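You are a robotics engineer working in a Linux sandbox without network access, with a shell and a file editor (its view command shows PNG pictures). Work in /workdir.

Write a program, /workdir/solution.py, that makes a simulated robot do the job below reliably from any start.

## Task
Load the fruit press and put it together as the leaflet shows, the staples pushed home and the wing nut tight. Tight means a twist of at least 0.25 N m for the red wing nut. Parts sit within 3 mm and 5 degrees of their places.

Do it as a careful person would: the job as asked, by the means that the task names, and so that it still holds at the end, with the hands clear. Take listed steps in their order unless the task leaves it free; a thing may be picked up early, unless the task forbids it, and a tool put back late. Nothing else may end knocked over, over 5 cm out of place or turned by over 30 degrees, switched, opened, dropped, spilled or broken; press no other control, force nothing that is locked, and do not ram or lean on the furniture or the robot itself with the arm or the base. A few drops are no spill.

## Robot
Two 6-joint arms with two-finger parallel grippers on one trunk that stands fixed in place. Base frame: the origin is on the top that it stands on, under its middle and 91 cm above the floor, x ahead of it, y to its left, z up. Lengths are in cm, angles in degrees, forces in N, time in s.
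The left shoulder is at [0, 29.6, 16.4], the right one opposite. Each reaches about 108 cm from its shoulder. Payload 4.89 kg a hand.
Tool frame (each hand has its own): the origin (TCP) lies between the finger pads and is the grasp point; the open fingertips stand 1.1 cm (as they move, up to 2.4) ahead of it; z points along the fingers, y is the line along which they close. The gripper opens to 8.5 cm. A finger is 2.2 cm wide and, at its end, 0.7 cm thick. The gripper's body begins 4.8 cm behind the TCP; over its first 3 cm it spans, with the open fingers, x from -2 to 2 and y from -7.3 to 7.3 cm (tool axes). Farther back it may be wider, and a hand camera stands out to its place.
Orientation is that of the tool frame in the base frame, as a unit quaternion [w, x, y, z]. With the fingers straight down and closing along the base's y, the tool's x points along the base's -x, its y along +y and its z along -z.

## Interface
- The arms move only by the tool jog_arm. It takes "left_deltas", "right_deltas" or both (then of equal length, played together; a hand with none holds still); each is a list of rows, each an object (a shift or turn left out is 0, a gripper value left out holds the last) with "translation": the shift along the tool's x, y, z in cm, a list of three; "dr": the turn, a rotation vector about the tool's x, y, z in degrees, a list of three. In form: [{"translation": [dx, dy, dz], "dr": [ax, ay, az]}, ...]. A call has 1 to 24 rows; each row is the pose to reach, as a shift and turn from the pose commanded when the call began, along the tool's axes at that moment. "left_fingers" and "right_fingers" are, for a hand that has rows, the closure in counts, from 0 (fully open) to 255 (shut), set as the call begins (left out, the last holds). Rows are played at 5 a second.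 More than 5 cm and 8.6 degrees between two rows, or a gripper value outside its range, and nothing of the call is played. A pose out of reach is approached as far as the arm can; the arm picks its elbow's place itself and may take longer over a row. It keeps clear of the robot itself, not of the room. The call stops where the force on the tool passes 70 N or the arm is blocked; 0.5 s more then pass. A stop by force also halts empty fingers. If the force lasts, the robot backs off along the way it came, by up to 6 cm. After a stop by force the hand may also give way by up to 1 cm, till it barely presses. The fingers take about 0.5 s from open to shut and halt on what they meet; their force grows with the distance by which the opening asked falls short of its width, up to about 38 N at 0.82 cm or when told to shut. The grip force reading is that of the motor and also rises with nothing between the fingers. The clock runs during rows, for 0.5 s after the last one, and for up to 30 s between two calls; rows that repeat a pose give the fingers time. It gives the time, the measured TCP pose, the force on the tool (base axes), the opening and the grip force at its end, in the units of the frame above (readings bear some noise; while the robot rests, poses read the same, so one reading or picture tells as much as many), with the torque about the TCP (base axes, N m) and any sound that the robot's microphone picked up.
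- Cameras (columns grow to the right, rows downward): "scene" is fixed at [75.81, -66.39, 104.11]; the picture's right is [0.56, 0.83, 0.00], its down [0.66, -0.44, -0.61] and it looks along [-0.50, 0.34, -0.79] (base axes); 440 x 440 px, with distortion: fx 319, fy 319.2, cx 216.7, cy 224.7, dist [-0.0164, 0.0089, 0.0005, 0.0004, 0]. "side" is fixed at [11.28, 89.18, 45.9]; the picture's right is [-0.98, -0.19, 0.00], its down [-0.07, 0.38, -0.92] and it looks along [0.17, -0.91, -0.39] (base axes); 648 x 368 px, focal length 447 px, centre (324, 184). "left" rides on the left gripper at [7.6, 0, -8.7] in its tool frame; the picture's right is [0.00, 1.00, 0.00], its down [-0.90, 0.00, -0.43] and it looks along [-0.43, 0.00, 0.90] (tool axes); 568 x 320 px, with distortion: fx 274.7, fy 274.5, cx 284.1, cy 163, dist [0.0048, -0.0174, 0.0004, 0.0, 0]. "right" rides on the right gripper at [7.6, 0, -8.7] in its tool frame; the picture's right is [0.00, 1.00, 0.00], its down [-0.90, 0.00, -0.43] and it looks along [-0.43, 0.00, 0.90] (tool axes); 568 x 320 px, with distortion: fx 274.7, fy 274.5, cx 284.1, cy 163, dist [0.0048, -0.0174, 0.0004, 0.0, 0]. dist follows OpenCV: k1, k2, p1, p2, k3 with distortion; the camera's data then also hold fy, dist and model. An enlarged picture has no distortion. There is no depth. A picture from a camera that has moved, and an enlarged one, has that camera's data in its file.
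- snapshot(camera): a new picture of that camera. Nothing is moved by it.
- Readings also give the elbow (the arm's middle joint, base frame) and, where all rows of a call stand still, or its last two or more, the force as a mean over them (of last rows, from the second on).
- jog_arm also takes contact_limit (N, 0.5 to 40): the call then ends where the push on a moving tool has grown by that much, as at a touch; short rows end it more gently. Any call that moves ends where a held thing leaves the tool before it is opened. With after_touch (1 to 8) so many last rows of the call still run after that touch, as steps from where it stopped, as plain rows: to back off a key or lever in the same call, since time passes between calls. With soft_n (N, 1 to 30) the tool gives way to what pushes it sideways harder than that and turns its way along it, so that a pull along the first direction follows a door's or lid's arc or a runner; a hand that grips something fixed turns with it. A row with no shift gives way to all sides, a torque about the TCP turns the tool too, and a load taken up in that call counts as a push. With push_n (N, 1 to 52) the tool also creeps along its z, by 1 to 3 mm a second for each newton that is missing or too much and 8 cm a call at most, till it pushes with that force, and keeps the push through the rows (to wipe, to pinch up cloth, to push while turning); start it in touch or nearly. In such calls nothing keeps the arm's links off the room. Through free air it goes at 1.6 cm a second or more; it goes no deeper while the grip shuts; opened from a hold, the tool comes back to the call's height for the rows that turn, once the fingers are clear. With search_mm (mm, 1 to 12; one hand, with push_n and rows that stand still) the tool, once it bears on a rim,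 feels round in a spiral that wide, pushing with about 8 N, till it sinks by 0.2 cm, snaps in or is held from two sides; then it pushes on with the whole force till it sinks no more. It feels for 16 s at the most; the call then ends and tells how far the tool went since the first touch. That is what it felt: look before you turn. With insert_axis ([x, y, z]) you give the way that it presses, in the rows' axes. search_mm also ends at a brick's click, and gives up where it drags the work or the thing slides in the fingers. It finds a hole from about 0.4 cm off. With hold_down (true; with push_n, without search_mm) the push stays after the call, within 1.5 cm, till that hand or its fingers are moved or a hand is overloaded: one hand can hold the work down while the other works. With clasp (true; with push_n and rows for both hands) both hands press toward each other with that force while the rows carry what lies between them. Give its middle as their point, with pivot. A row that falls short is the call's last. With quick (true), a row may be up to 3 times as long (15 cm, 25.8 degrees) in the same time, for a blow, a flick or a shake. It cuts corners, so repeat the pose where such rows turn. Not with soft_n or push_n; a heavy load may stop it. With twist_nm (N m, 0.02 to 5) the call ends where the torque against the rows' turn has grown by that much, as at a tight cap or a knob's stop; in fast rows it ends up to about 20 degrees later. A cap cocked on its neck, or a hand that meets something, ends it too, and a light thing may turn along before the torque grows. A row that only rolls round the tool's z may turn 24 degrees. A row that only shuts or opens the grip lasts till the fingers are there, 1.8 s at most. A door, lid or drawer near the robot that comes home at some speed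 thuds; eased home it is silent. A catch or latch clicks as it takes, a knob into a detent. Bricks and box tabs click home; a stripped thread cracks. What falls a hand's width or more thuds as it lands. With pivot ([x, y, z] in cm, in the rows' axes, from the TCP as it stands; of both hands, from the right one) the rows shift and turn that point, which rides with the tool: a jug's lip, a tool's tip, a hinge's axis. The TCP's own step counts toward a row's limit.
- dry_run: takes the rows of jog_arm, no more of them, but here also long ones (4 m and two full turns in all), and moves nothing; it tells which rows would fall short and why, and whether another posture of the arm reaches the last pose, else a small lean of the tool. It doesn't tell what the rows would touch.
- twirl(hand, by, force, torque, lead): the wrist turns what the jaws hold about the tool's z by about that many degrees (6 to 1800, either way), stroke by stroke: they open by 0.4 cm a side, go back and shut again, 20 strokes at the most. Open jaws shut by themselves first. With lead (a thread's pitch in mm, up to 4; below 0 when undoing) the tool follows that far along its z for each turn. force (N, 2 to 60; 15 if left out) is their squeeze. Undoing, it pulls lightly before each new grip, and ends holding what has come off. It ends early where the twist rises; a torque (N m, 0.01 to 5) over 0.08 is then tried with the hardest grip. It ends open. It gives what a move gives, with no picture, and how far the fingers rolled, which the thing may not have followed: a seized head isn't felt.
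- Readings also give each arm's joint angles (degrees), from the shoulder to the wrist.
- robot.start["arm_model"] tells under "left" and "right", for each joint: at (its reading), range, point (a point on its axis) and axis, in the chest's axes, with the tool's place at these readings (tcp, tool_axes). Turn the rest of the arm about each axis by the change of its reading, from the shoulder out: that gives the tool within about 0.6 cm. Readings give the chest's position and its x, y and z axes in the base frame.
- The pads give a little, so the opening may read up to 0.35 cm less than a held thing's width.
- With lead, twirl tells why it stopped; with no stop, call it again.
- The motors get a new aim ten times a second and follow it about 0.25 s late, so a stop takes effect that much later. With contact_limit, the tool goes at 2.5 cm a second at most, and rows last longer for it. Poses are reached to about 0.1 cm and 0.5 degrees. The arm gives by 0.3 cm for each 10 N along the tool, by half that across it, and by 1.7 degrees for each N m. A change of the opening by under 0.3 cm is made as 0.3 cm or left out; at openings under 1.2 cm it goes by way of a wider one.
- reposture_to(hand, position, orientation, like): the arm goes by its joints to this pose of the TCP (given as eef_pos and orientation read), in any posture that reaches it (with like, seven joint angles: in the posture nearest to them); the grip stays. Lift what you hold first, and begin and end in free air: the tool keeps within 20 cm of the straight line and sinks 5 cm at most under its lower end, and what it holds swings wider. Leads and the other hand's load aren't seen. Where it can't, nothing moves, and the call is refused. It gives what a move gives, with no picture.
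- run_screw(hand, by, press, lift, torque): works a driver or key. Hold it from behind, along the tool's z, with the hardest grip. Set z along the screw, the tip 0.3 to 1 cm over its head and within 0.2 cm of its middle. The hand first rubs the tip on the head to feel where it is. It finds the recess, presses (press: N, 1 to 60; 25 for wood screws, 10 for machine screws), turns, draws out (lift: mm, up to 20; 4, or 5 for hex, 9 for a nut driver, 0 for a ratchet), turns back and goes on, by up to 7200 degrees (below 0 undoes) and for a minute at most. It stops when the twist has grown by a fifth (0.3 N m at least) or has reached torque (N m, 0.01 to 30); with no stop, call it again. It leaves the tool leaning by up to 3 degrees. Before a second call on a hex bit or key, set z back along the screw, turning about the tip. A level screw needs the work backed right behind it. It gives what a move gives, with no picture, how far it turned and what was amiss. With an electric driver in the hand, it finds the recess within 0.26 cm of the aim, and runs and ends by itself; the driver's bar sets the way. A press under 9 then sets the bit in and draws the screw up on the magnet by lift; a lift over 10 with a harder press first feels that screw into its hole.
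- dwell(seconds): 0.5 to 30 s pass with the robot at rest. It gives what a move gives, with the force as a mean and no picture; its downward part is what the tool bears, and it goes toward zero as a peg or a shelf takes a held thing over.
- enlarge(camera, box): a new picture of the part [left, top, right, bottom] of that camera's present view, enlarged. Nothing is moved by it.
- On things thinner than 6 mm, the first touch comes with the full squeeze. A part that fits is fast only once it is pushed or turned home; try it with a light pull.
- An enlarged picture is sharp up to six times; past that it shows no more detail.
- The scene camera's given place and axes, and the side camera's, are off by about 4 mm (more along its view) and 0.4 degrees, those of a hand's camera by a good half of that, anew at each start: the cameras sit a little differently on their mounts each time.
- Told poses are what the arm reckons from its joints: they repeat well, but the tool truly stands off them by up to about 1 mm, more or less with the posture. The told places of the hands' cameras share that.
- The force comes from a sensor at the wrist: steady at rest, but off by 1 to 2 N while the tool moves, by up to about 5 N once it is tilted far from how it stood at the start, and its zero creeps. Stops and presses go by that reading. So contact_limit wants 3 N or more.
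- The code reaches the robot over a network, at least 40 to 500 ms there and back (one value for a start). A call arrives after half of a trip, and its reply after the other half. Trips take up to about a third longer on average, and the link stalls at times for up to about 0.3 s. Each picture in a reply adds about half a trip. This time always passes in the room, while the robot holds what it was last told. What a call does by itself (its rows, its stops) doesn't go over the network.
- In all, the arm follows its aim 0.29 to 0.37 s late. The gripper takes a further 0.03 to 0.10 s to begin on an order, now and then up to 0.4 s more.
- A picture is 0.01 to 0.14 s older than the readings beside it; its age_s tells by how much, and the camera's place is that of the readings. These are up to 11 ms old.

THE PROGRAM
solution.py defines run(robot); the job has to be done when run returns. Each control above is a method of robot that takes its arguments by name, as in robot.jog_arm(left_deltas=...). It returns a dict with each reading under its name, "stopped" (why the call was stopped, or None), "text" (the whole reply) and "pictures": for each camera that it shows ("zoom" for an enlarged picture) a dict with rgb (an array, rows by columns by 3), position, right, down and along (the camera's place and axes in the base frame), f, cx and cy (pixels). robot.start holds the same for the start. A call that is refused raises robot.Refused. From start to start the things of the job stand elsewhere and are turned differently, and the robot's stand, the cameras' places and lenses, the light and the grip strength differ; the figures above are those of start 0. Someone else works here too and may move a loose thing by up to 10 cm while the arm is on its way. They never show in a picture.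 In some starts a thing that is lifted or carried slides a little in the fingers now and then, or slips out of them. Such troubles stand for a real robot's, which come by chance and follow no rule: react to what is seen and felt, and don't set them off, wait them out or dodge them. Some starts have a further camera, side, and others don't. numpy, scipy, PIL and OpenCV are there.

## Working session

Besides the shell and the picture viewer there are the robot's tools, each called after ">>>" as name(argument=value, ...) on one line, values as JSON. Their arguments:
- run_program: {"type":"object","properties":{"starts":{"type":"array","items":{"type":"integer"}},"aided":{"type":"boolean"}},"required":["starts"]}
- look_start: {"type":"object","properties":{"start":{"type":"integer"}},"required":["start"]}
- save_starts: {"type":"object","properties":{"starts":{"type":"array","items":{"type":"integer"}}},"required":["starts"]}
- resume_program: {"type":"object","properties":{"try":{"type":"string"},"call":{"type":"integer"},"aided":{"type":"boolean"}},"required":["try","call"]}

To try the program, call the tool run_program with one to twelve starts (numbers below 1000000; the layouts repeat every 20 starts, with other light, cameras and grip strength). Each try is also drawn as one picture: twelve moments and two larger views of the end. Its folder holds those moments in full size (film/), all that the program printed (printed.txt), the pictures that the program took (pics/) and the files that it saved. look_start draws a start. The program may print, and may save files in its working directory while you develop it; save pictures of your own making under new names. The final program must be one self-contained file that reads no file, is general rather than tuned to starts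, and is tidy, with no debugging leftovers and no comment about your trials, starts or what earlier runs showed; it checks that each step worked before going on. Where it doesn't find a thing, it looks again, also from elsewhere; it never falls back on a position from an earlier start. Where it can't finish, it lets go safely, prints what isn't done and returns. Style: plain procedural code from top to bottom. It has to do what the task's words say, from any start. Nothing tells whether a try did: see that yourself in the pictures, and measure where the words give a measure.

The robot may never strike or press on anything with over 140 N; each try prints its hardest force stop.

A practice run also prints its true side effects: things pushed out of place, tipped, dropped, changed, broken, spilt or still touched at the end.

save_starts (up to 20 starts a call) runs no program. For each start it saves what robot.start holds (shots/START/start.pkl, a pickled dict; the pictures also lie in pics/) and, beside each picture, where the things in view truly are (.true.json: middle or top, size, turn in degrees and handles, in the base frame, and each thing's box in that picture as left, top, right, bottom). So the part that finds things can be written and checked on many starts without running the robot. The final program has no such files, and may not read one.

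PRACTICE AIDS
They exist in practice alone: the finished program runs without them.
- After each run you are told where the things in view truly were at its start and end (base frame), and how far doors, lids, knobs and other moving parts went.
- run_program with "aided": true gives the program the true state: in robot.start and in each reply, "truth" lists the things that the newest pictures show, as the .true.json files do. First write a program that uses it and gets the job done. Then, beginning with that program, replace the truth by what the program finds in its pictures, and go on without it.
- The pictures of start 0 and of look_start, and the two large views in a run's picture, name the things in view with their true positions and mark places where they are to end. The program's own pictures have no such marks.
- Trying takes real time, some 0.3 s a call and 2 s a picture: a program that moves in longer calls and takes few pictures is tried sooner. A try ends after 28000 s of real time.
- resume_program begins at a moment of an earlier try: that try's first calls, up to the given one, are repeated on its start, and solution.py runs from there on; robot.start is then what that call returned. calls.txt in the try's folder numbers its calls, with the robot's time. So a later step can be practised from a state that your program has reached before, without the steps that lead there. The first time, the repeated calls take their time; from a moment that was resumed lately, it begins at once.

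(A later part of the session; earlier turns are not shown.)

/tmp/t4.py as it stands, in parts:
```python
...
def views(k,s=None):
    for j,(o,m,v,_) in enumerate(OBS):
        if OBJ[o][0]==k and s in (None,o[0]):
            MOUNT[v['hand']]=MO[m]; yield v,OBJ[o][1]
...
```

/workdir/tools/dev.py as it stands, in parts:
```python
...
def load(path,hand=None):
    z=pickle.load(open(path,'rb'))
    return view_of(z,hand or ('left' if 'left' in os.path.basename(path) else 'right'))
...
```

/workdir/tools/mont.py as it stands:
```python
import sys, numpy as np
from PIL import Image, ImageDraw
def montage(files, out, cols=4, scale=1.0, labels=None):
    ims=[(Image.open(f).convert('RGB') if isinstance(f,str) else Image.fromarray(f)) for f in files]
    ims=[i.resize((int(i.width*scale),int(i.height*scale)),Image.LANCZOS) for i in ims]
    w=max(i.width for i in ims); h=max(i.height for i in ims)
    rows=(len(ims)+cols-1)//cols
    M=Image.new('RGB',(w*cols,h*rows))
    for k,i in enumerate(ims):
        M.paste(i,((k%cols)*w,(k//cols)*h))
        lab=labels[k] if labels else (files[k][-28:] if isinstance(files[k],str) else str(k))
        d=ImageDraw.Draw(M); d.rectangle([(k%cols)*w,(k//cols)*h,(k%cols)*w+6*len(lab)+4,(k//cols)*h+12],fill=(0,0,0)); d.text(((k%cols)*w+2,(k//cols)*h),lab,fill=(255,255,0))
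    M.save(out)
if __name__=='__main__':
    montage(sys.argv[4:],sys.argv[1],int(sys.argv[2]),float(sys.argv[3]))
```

```bash
cd /workdir && cat src/50_motion.py tools/dev.py tools/build.py /tmp/measure_run.py; cat tools/dims.json
```

```text
# ---------------------------------------------------------------- moving

READING = {}
THINGS = {}
HELD = {}
POLE = joined(prism(arc(4.6, count=10), 0, 7.5, 1.5), prism(rectangle(-8, 8.2, -2.8, 2.8), 7, 10.5, 1.0),
              placed(shift(0, 0, 9) @ turn(y=-14), prism(arc(2.6, count=8), 0, 70, 2.0)))


class Trouble(Exception):
    """A step didn't go as it should; it may be tried again."""


def noted(reply):
    READING.update({key: value for key, value in reply.items() if key != 'pictures'})
    return reply


def tool_pose(hand):
    w, x, y, z = READING[hand + '_orientation']
    return frame(Rotation.from_quat([x, y, z, w]).as_matrix(), READING[hand + '_eef_pos'])


def joints_now(hand):
    return np.delete(np.array(READING[hand + '_joint angles'], float), 2)


def gap_now(hand):
    return float(np.clip(READING[hand + '_finger_gap'], 0, OPEN))


def force_now(hand):
    return np.array(READING[hand + '_contact_force'], float)


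def obstacles(*left_out):
    """Shapes and poses of all that stands about, but for the things that are named or held."""
    held = [grip['name'] for grip in HELD.values()]
    return [(POLE, np.eye(4))] + [(SHAPES[thing['kind']], thing['pose']) for name, thing in THINGS.items()
                                  if name not in left_out and name not in held]


def solids_of(things):
    return [planes @ inv(pose) for shape, pose in things for planes in shape['solids']]


def room_at(hand, joints, gap, things, load=None, other_joints=None):
    """How far the arm, its gripper and a load (shape and pose in the tool frame) keep from everything."""
    room = body_room(hand, joints, gap, joints_now(OTHER[hand]) if other_joints is None else other_joints)
    if room < 0:
        return room
    tool, balls = link_poses(hand, joints)[4], np.vstack(arm_balls(hand, joints)[1:])
    for shape, pose in [(gripper_shape(gap), tool)] + ([(load[0], tool @ load[1])] if load else []):
        room = min(room, moved(pose, shape['edges'][:, :3])[:, 2].min(), distance_between(shape, pose, things, room))
    if load:
        own = np.vstack([arm_balls(hand, joints)[0], arm_balls(OTHER[hand], joints_now(OTHER[hand]))[0]])
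        room = distance_to(load[0], tool @ load[1], own[:, :3], own[:, 3], room)
    return min(room, (balls[:, 2] - balls[:, 3]).min(),
               *[distance_to(shape, pose, balls[:, :3], balls[:, 3], room) for shape, pose in things])


def load_of(hand):
    return (SHAPES[THINGS[HELD[hand]['name']]['kind']], HELD[hand]['pose']) if hand in HELD else None


def line(start, end, step=4.5, angle=8.0):
    """Poses along the straight way from one pose to another."""
    way, vector = end[:3, 3] - start[:3, 3], rotation_vector(inv(start) @ end)
    count = int(max(1, np.ceil(norm(way) / step), np.ceil(norm(vector) / angle)))
    return [shift(*way * part) @ start @ turn(*vector * part) for part in np.arange(1, count + 1) / count]


def play(robot, hand, poses, gap=None, **options):
    """Takes the tool through the poses; gives the reason for a stop, or None."""
    if gap is not None:
        options[hand + '_fingers'] = int(np.clip(round(255 * (1 - gap / OPEN)), 0, 255))
    base = tool_pose(hand)
    for first in range(0, len(poses), 20):
        steps = [inv(base) @ pose for pose in poses[first:first + 20]]
        options[hand + '_deltas'] = [{'translation': s[:3, 3].tolist(), 'dr': rotation_vector(s).tolist()} for s in steps]
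        stopped = noted(robot.jog_arm(**options))['stopped']
        if stopped:
            return stopped
        base = base @ steps[-1]
    return None


def glide(robot, hand, goal, step=3.0, **options):
    return play(robot, hand, line(tool_pose(hand), goal, step) + [goal], **options)


def set_fingers(robot, hand, gap):
    play(robot, hand, [tool_pose(hand)] * 3, gap)
    return gap_now(hand)


def joint_way(hand, stations):
    """Joint angles along straight joint moves through the stations, close enough to serve as rows."""
    fine = [a + (b - a) * part for a, b in zip(stations, stations[1:])
            for part in np.linspace(0, 1, int(np.abs(b - a).max() / 0.7) + 2)[1:]]
    way, last, before = [], link_poses(hand, stations[0])[4], stations[0]
    for joints in fine:
        if len(line(last, link_poses(hand, joints)[4], 4.6, 8.0)) > 1 or np.abs(joints - (way or stations[:1])[-1]).max() > 12:
            way.append(before)
            last = link_poses(hand, before)[4]
        before = joints
    return way + [stations[-1]]


def route(hand, goal, gap):
    """Poses that take the hand to the goal clear of everything, or None."""
    start, things, load = tool_pose(hand), obstacles(), load_of(hand)
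    first, last = joints_now(hand), joints_for(hand, goal)
    if last is None:
        return None
    ends = [(pose[:3, 3], room_at(hand, joints, gap, things, load)) for pose, joints in ((start, first), (goal, last))]

    def raised(pose, height):
        return joints_for(hand, shift(z=max(0, height - pose[2, 3])) @ pose)

    def clear(joints):
        point = link_poses(hand, joints)[4][:3, 3]
        needed = min(2.0, *[room - 0.15 + 0.15 * norm(point - end) for end, room in ends])
        return room_at(hand, joints, gap, things, load) >= needed

    detours = [[]] + [[raised(start, height), raised(goal, height)] for height in (18, 24, 30, 36, 43)]
    for height in (32, 42):
        hub = np.array([(first[0] + last[0]) / 2, -5, 88 - height / 2, 83 - height / 2, 90, (first[5] + last[5]) / 2])
        detours.append([raised(start, height), hub, raised(goal, height)])
        detours.append([raised(start, height), np.r_[first[0], hub[1:]], np.r_[last[0], hub[1:]], raised(goal, height)])
    for detour in detours:
        if all(joints is not None for joints in detour):
            way = joint_way(hand, [first, *detour, last])
            if all(clear(joints) for joints in way[1::2] + way[::2]):
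                return [link_poses(hand, joints)[4] for joints in way]
    return None


def travel(robot, hand, goal, gap=None):
    """Moves the hand through free air."""
    poses = route(hand, goal, gap_now(hand) if gap is None else max(gap, gap_now(hand)))
    if poses is None:
        raise Trouble('no clear way for the %s arm' % hand)
    stopped = play(robot, hand, poses + [poses[-1]], gap)
    if not stopped and norm((goal - tool_pose(hand))[:3, 3]) > 0.15:
        stopped = glide(robot, hand, goal)
    if stopped or norm((goal - tool_pose(hand))[:3, 3]) > 0.6:
        raise Trouble('the %s arm fell short (%s)' % (hand, stopped))


def parked_joints(hand, heading):
    return np.array([-heading, -20, 100, 80, 90, -heading / 2])


def park(robot, hand, heading):
    if np.abs(joints_now(hand) - parked_joints(hand, heading))[:3].max() > 3:
        travel(robot, hand, link_poses(hand, parked_joints(hand, heading))[4])


# ---------------------------------------------------------------- looking

def aimed(point, distance, yaw, lean):
    """The tool pose whose camera sees the point from a distance, looking towards yaw and leaning from the vertical."""
    tool = turn(z=yaw) @ turn(y=33 - lean) @ DOWN
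    sight = (turn(z=yaw) @ turn(y=-lean))[:3, :3] @ (0, 0, -distance)
    return shift(*point - sight - (tool @ CAMERA)[:3, 3]) @ tool


def own_blockers(hand):
    """The solids of the robot's body that may come before this hand's camera."""
    cube = solid(arc(1.05, count=8), -0.9, 0.9)
    balls = np.vstack([arm_balls(side, joints_now(side))[0] for side in SIDE])
    arms = [np.c_[cube[:, :3], cube[:, 3] * ball[3] - cube[:, :3] @ ball[:3]] for ball in balls]
    return solids_of([(gripper_shape(gap_now(hand)), tool_pose(hand))])[:-1] + arms


def picture(robot, hand, points=None, margin=1.5):
    """A view from the hand's camera, enlarged to the points with a margin (cm) around them if these are given."""
    if points is None:
        return view_of(robot.snapshot(camera=hand)['pictures'][hand], hand, own_blockers(hand))
    lens = READING['lens'][hand]
    local = moved(inv(tool_pose(hand) @ CAMERA @ MOUNT[hand]), points)
    depth = np.maximum(local[:, 2:], 3)
    pixels, spare = local[:, :2] / depth * lens['f'] + lens['centre'], margin * lens['f'] / np.median(depth)
    low, high = np.clip(pixels.min(0) - spare, 0, lens['size']), np.clip(pixels.max(0) + spare, 0, lens['size'])
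    size = lens['size'] * np.clip(((high - low) / lens['size']).max(), 1 / 6, 1)
    corner = np.clip((low + high - size) / 2, 0, lens['size'] - size)
    box = np.r_[corner, corner + size].round().astype(int).tolist()
    if size[0] > 0.92 * lens['size'][0]:
        return picture(robot, hand)
    return view_of(robot.enlarge(camera=hand, box=box)['pictures']['zoom'], hand, own_blockers(hand))


def begin(robot):
    noted(robot.start)
    READING['lens'] = {}
    for hand in SIDE:
        shot = robot.start['pictures'][hand]
        READING['lens'][hand] = {'f': shot['f'], 'centre': np.array([shot['cx'], shot['cy']]), 'size': np.array(shot['rgb'].shape[1::-1])}
        SHOULDER[hand] = np.array(robot.start['arm_model'][hand]['point'][0]) + READING['chest position']

import glob, json, pickle, sys, time, os
sys.path.insert(0,'/workdir/tools')
from mont import montage
for _f in sorted(glob.glob('/workdir/src/[0-9]*.py')):
    exec(compile(open(_f).read(), _f, 'exec'))
np.set_printoptions(precision=2, suppress=True, linewidth=170)
KIND={'fruit press pan':'pan','press basket half':'half','basket staple':'staple','apple pulp bag':'bag','half moon board':'moon','pressing block':'block','pressure plate':'plate','brass thrust washer':'washer','red wing nut':'nut','fruit press leaflet':'leaflet'}
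def truth(i):
    seen={}
    for f in glob.glob(f'/workdir/shots/{i%20}/pics/*.true.json'):
        for t in json.load(open(f))['things']:
            if t['name'] in KIND: seen[(t['name'],tuple(t['centre']))]=dict(t,kind=KIND[t['name']])
    return list(seen.values())
def true_pose(t):
    R=turn(z=t['yaw']); m=SHAPES[t['kind']]['middle'] if t['kind']!='pan' else np.array([0,-1.25,9.5])
    return shift(*t['centre'])@R@shift(*-m)
def load(path,hand=None):
    z=pickle.load(open(path,'rb'))
    return view_of(z,hand or ('left' if 'left' in os.path.basename(path) else 'right'))
def overlay(view,items,k=2,gam=0.7,blockers=(),crop=None):
    im=cv2.resize((255*(view['rgb']/255.)**gam).astype(np.uint8),None,fx=k,fy=k,interpolation=cv2.INTER_CUBIC)
    allp=[]
    for shape,pose in items:
        e=visible_edges(shape,pose,view,blockers)
        px=(projected(view,moved(pose,e[:,:3]))[0]+0.5)*k-0.5; allp.append(px)
        for p in px: cv2.circle(im,(int(p[0]*16),int(p[1]*16)),14,(0,255,255),-1,cv2.LINE_AA,4)
    if crop and len(np.vstack(allp)):
        p=np.vstack(allp); lo=np.maximum(p.min(0)-crop,0).astype(int); hi=(p.max(0)+crop).astype(int); im=im[lo[1]:hi[1],lo[0]:hi[0]]
    return im[::-1,::-1].copy()
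"""build.py [extra files...]: concatenates src/NN_*.py and the extras into solution.py"""
import glob, sys
open('/workdir/solution.py','w').write(''.join(open(f).read() for f in sorted(glob.glob('/workdir/src/[0-9]*.py'))+sys.argv[1:]).rstrip()+'\n')
import pickle
KIND={'fruit press pan':'pan','press basket half':'half','basket staple':'staple','apple pulp bag':'bag','half moon board':'moon','pressing block':'block','pressure plate':'plate','brass thrust washer':'washer','red wing nut':'nut'}
SHAPES['leaflet']=joined(placed(ACROSS_X,prism(np.array([[-10.5,0],[10.5,0],[10.5,27.5],[8.5,27.5]]),-22,22,1.5)))
def run(robot):
    begin(robot)
    for i,t in enumerate(robot.start['truth']):
        if t['name']=='fruit press leaflet': THINGS['leaflet']={'kind':'leaflet','pose':shift(*t['centre'][:2])@turn(z=t['yaw'])}
        if t['name'] in KIND:
            k=KIND[t['name']]; m=SHAPES[k]['middle'] if k!='pan' else np.array([0,-1.25,9.5])
            THINGS[k+str(i)]={'kind':k,'pose':shift(*t['centre'])@turn(z=t['yaw'])@shift(*-m),'tilt':t['tilt']}
    out=[]
    for hand in ('left','right'):
        park(robot,OTHER[hand],60)
        kinds=['pan','half','staple','block'] if hand=='left' else ['pan','bag','moon','nut','washer','plate']
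        for k in kinds:
            names=[n for n,t in THINGS.items() if t['kind']==k and not t['tilt']]
            if not names: continue
            n=max(names,key=lambda n:-abs(norm(THINGS[n]['pose'][:2,3]-SHOULDER[hand][:2])-36))
            T=THINGS[n]['pose']; P=moved(T,SHAPES[k]['middle']); pts=moved(T,SHAPES[k]['edges'][:,:3])
            dist={'pan':33,'half':26}.get(k,22)
            if k=='pan': P=moved(T,(0,0,8))
            for j,yaw in enumerate((-150,-100,-50,0,50,100,150)):
                for lean in ((48,35,20) if j%2 else (15,30)):
                    G=aimed(P,dist,yaw*(1 if hand=='left' else -1),lean)
                    if room_at(hand,joints_for(hand,G),OPEN,obstacles())>1.5 and route(hand,G,OPEN):
                        try: travel(robot,hand,G)
                        except Trouble as e: print(e,k,yaw,lean,np.round(joints_for(hand,G)),joints_now(hand)); continue
                        v=picture(robot,hand,pts,1.0); del v['tones']; out.append((n,k,T,v)); break
    pickle.dump(out,open('views.pkl','wb')); print(len(out))
{"p_ro": 10.85213475982384, "p_ri": 10.32277969588937, "p_z": 5.514438684124846, "g_ri": 7.211264098882327, "g_ro": 7.658843062415429, "g_z": 4.371010178563572, "t_x": 5.992107565659826, "t_w": 0.13443840437666513, "t_z": 4.425863932156687, "s_r": 0.8168706396274243, "s_t": 0.6339765417461058, "sp_w": 0.55, "sp_z": 3.6, "h_ri": 6.2514256660002445, "h_ro": 6.927576127667995, "h_e": 0.3731755337204908, "h_z": 8.495071478566615, "h_hr": 7.092013538157295, "h_1": 1.488302644325498, "h_2": 3.1542308287296184, "h_3": 6.001044612452921, "h_4": 7.653289544351648, "l_x": 8.198548279599985, "l_y": 1.122071323927733, "l_r": 0.7589138980905916, "l_t": 7.450076260097966, "l_b": 5.925353800498112, "l_h": 0.3454130442719435, "st_w": 0.4904686645260404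, "st_l": 1.7916447766630148, "st_b": 2.2098963458890086, "st_r": 0.2887444616998716, "b_r": 5.747513320216099, "b_f": 1.0432077528263926, "b_z": 5.089985626916, "m_r": 6.023999896448991, "m_f": 0.9166265004176798, "m_z": 1.130985444556531, "r_l": 4.030303365628071, "r_a": 2.5126496891213743, "r_b": 3.8254538875481248, "r_z": 2.7081632121272916, "r_r": 0.09759037987867372, "k_w": 1.1031382721563099, "k_l": 4.3, "k_z": 2.3604176307173352, "k_r": 0.14936388071179155, "a_r": 4.341169841046528, "a_z": 0.7733423341977369, "a_h": 1.7258541098706044, "a_t": 2.349169011501025, "a_o": 0.8697685236888294, "w_r": 1.8374526726350633, "w_o": 0.8861849209542136, "w_z": 0.3690322172089878, "n_r": 1.834696204229937, "n_z": 2.956403024830439, "n_l": 4.802348516848585, "n_w": 0.7, "n_b": 1.1879802763983802, "n_t": 2.9698797417679423, "n_o": 0.827097481723981, "n_rr": 0.39874563161392984}
```

View /workdir/start0/pics/000_scene.png

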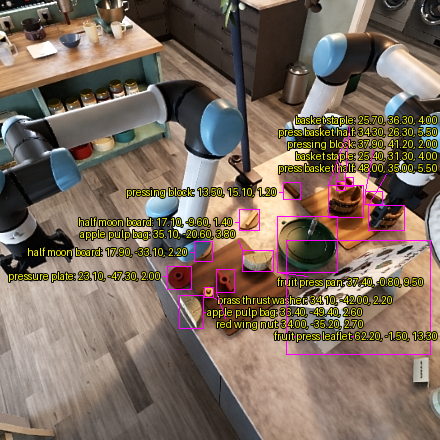

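```bash
cd /workdir && ls shots/0 shots/0/pics runs runs/006_start0 && python3 -c "
import json
d=json.load(open('shots/0/pics/000_scene.true.json'))
print(d.keys())
for t in d['things']: print(t)
"; cat tools/mont.py
```

```text
runs:
002_start0
003_start0
004_start0
005_start0
006_start0
006_start1
006_start10
006_start12
006_start13
006_start14
006_start3
006_start4
006_start5
006_start6
006_start8
006_start9
007_start11
007_start4

runs/006_start0:
calls.txt
film
film.png
left0.pkl
left1.pkl
left1_pan.pkl
left2.pkl
left2_pan.pkl
left3.pkl
left4.pkl
left4_pan.pkl
pics
printed.txt
right0.pkl
right1.pkl
right1_pan.pkl
right2.pkl
right2_pan.pkl
right3.pkl
right4.pkl
right4_pan.pkl
solution.py

shots/0:
pics
start.pkl

shots/0/pics:
000_left.json
000_left.png
000_left.true.json
000_right.json
000_right.png
000_right.true.json
000_scene.json
000_scene.png
000_scene.true.json
000_side.json
000_side.png
000_side.true.json
dict_keys(['time_s', 'things'])
{'name': 'fruit press pan', 'centre': [37.4, -0.8, 9.5], 'size': [21.6, 24.1, 19.0], 'yaw': -88.0, 'tilt': 0, 'foot_top_z': [0.0, 19.0], 'box': [277, 216, 337, 272]}
{'name': 'press basket half', 'centre': [48.0, 35.0, 5.5], 'size': [17.8, 6.8, 8.5], 'yaw': -88.0, 'tilt': 0, 'foot_top_z': [1.2, 9.7], 'box': [368, 205, 404, 230]}
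{'name': 'basket staple', 'centre': [25.4, 31.3, 4.0], 'size': [1.0, 3.6, 4.8], 'yaw': -93.0, 'tilt': 0, 'foot_top_z': [1.6, 6.4], 'box': [336, 181, 345, 190]}
{'name': 'apple pulp bag', 'centre': [36.4, -49.4, 2.6], 'size': [11.2, 4.7, 5.2], 'yaw': -1.0, 'tilt': 0, 'foot_top_z': [0.0, 5.2], 'box': [179, 295, 203, 328]}
{'name': 'half moon board', 'centre': [17.9, -33.1, 2.2], 'size': [11.9, 5.1, 2.8], 'yaw': -46.0, 'tilt': 8, 'foot_top_z': [0.0, 4.4], 'box': [194, 241, 212, 261]}
{'name': 'pressing block', 'centre': [37.9, 41.2, 2.0], 'size': [2.2, 8.6, 2.4], 'yaw': 111.0, 'tilt': 17, 'foot_top_z': [0.0, 3.9], 'box': [365, 191, 382, 204]}
{'name': 'press basket half', 'centre': [34.3, 26.3, 5.5], 'size': [17.8, 6.8, 8.5], 'yaw': -93.0, 'tilt': 0, 'foot_top_z': [1.2, 9.7], 'box': [328, 185, 363, 217]}
{'name': 'basket staple', 'centre': [25.7, 36.3, 4.0], 'size': [1.0, 3.6, 4.8], 'yaw': -93.0, 'tilt': 0, 'foot_top_z': [1.6, 6.4], 'box': [345, 177, 353, 186]}
{'name': 'apple pulp bag', 'centre': [35.1, -20.6, 3.8], 'size': [11.2, 4.7, 5.2], 'yaw': -112.0, 'tilt': 0, 'foot_top_z': [1.2, 6.4], 'box': [242, 250, 273, 271]}
{'name': 'half moon board', 'centre': [17.1, -9.6, 1.4], 'size': [11.9, 5.1, 2.8], 'yaw': -68.0, 'tilt': 0, 'foot_top_z': [0.0, 2.8], 'box': [239, 209, 259, 230]}
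{'name': 'pressing block', 'centre': [13.5, 15.1, 1.2], 'size': [2.2, 8.6, 2.4], 'yaw': -93.0, 'tilt': 0, 'foot_top_z': [0.0, 2.4], 'box': [283, 182, 300, 199]}
{'name': 'pressure plate', 'centre': [23.1, -47.3, 2.0], 'size': [8.6, 8.2, 2.4], 'yaw': -12.0, 'tilt': 11, 'foot_top_z': [-0.1, 4.1], 'box': [167, 266, 191, 289]}
{'name': 'brass thrust washer', 'centre': [34.1, -42.0, 2.2], 'size': [3.6, 3.6, 0.4], 'yaw': -89.0, 'tilt': 0, 'foot_top_z': [2.0, 2.4], 'box': [204, 287, 213, 297]}
{'name': 'red wing nut', 'centre': [34.0, -35.2, 2.7], 'size': [9.6, 3.6, 3.0], 'yaw': 1.0, 'tilt': 0, 'foot_top_z': [1.2, 4.2], 'box': [216, 269, 234, 292]}
{'name': 'fruit press leaflet', 'centre': [62.2, -1.5, 13.3], 'size': [42.0, 19.3, 26.5], 'yaw': -92.0, 'tilt': 0, 'foot_top_z': [0.0, 26.5], 'box': [286, 240, 430, 354]}
import sys, numpy as np
from PIL import Image, ImageDraw
def montage(files, out, cols=4, scale=1.0, labels=None):
    ims=[(Image.open(f).convert('RGB') if isinstance(f,str) else Image.fromarray(f)) for f in files]
    ims=[i.resize((int(i.width*scale),int(i.height*scale)),Image.LANCZOS) for i in ims]
    w=max(i.width for i in ims); h=max(i.height for i in ims)
    rows=(len(ims)+cols-1)//cols
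    M=Image.new('RGB',(w*cols,h*rows))
    for k,i in enumerate(ims):
        M.paste(i,((k%cols)*w,(k//cols)*h))
        lab=labels[k] if labels else (files[k][-28:] if isinstance(files[k],str) else str(k))
        d=ImageDraw.Draw(M); d.rectangle([(k%cols)*w,(k//cols)*h,(k%cols)*w+6*len(lab)+4,(k//cols)*h+12],fill=(0,0,0)); d.text(((k%cols)*w+2,(k//cols)*h),lab,fill=(255,255,0))
    M.save(out)
if __name__=='__main__':
    montage(sys.argv[4:],sys.argv[1],int(sys.argv[2]),float(sys.argv[3]))
```

```bash
cd /workdir && cat > /tmp/a.py <<'E'
exec(open('/workdir/tools/dev.py').read())
s=sys.argv[1]
ims=[]
for h in ('left','right'):
    for j in (0,1,2,3):
        ims.append((255*(load(f'runs/006_start{s}/{h}{j}.pkl')['rgb']/255.)**0.8).astype(np.uint8)[::-1,::-1].copy())
montage(ims,'v/a.png',2,1.2)
E
python3 /tmp/a.py 12
```

```text
(no output)
```

View /workdir/v/a.png

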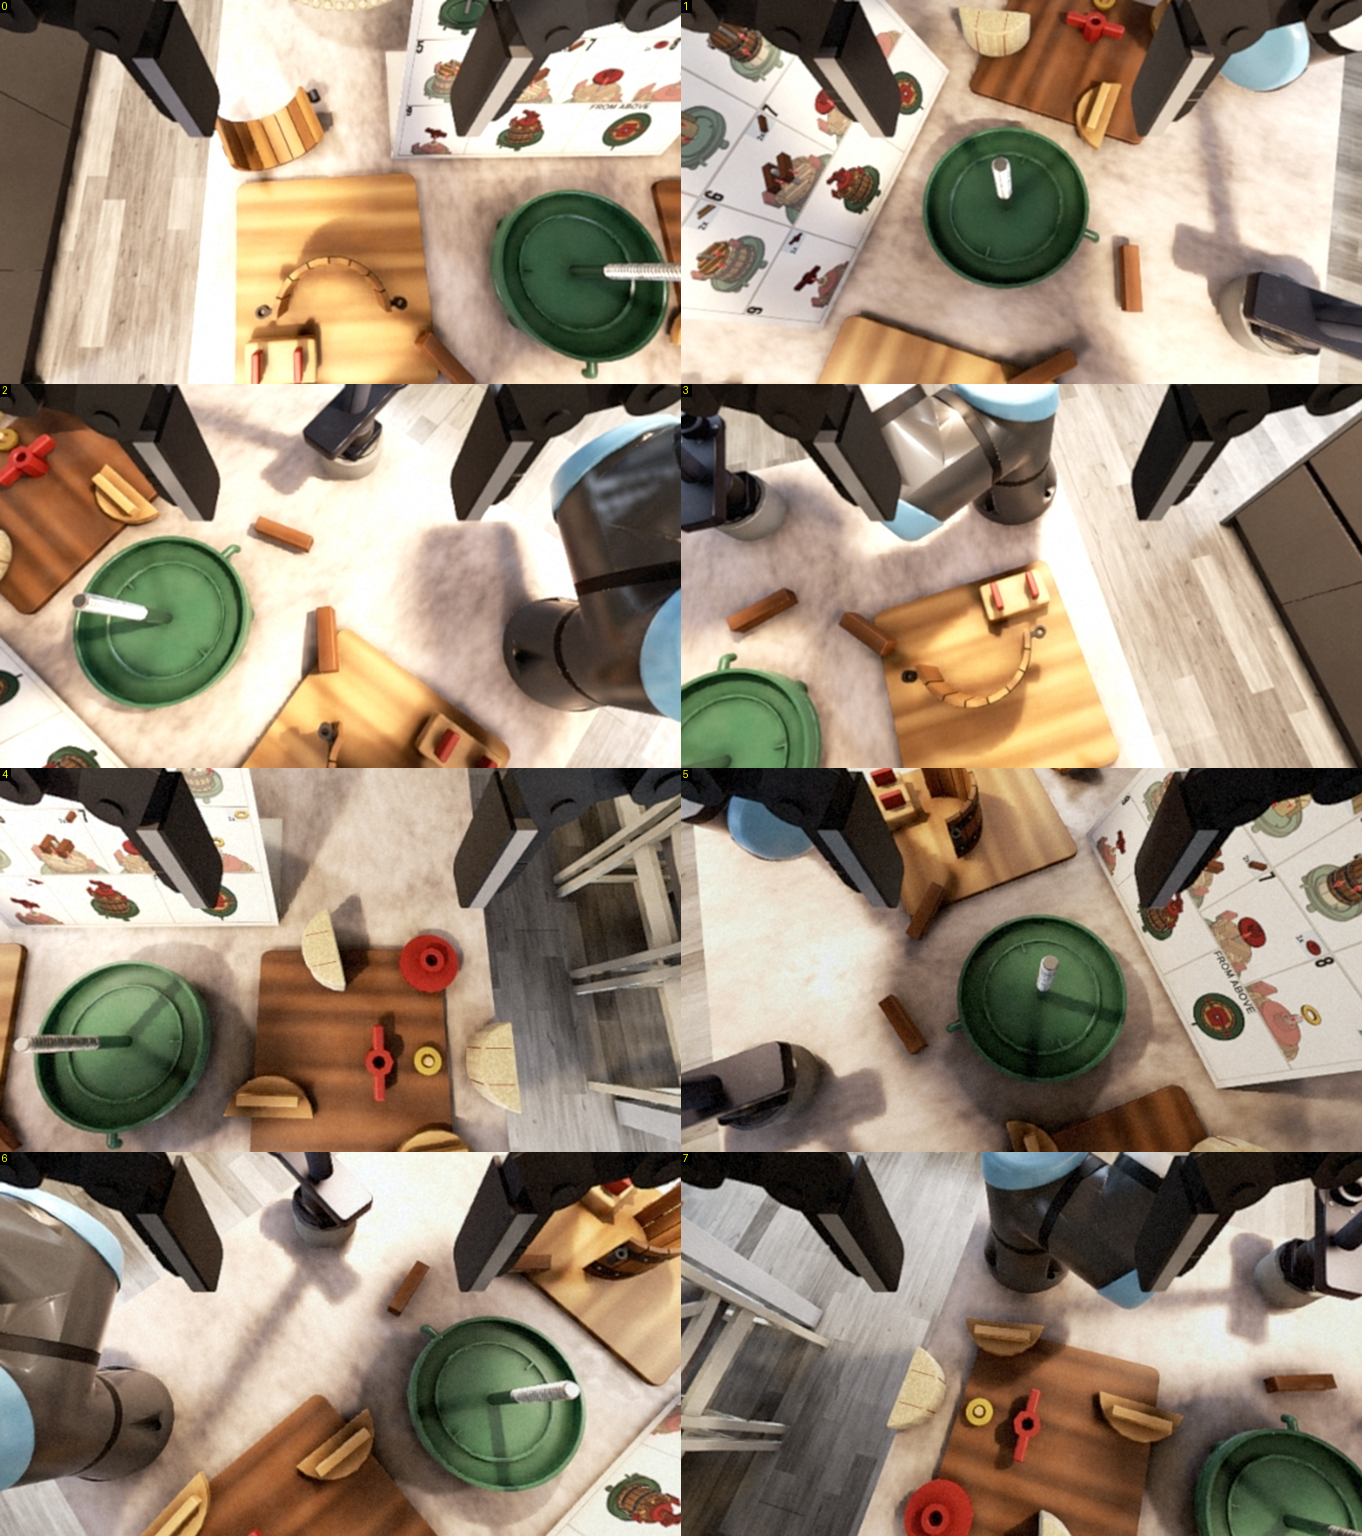

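```bash
cd /workdir && cat shots/*/pics/*.true.json | grep -o '"name": "[^"]*"' | sort | uniq -c; cat runs/006_start0/printed.txt | head -20; head -c 600 runs/006_start0/calls.txt; cat > /tmp/a.py <<'E'
exec(open('/workdir/tools/dev.py').read())
V=pickle.load(open('runs/007_start4/views.pkl','rb'))+pickle.load(open('runs/007_start11/views.pkl','rb'))
print([(k) for n,k,T,v in V])
ims=[v['rgb'][::-1,::-1].copy() for n,k,T,v in V if k=='staple'][:4]+[v['rgb'][::-1,::-1].copy() for n,k,T,v in V if k=='washer'][:2]
montage(ims,'v/a.png',2,1.0)
E
python3 /tmp/a.py
```

```text
    160 "name": "apple pulp bag"
    160 "name": "basket staple"
      4 "name": "beech press board"
     80 "name": "brass thrust washer"
     60 "name": "dark press board"
     80 "name": "fruit press leaflet"
     80 "name": "fruit press pan"
    160 "name": "half moon board"
    160 "name": "press basket half"
    160 "name": "pressing block"
     80 "name": "pressure plate"
     80 "name": "red wing nut"
      4 "name": "table card"
      4 "name": "tulip bunch"
1 2.7 s jog_arm
2 5.0 s jog_arm
3 5.1 s snapshot
4 7.2 s jog_arm
5 7.3 s snapshot
6 7.4 s enlarge
7 10.5 s jog_arm
8 10.6 s snapshot
9 10.7 s enlarge
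10 13.2 s jog_arm
11 13.3 s snapshot
12 13.4 s enlarge
13 18.3 s jog_arm
14 22.8 s jog_arm
15 22.8 s snapshot
16 27.6 s jog_arm
17 28.5 s jog_arm
18 30.0 s jog_arm
19 30.1 s snapshot
20 32.2 s jog_arm
21 32.2 s snapshot
22 32.3 s enlarge
23 35.5 s jog_arm
24 35.5 s snapshot
25 35.6 s enlarge
26 38.1 s jog_arm
27 38.2 s snapshot
28 38.2 s enlarge
29 43.1 s jog_arm
30 47.6 s jog_arm
31 47.6 s snapshot
['pan', 'pan', 'pan', 'pan', 'pan', 'pan', 'pan', 'half', 'half', 'half', 'half', 'half', 'half', 'half', 'staple', 'staple', 'staple', 'staple', 'pan', 'pan', 'pan', 'pan', 'pan', 'pan', 'bag', 'bag', 'bag', 'bag', 'bag', 'bag', 'bag', 'moon', 'moon', 'moon', 'moon', 'moon', 'moon', 'moon', 'nut', 'nut', 'nut', 'nut', 'nut', 'nut', 'nut', 'washer', 'washer', 'washer', 'washer', 'washer', 'washer', 'plate', 'plate', 'plate', 'plate', 'plate', 'plate', 'plate', 'pan', 'pan', 'pan', 'pan', 'pan', 'pan', 'pan', 'half', 'half', 'half', 'half', 'half', 'half', 'half', 'staple', 'staple', 'block', 'block', 'block', 'block', 'block', 'block', 'block', 'pan', 'pan', 'pan', 'pan', 'pan', 'pan', 'pan', 'bag', 'bag', 'bag', 'bag', 'bag', 'bag', 'bag', 'moon', 'moon', 'moon', 'moon', 'moon', 'moon', 'moon', 'nut', 'nut', 'nut', 'nut', 'nut', 'nut', 'nut', 'washer', 'washer', 'washer', 'washer', 'washer', 'washer', 'plate', 'plate', 'plate', 'plate', 'plate', 'plate', 'plate']
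```

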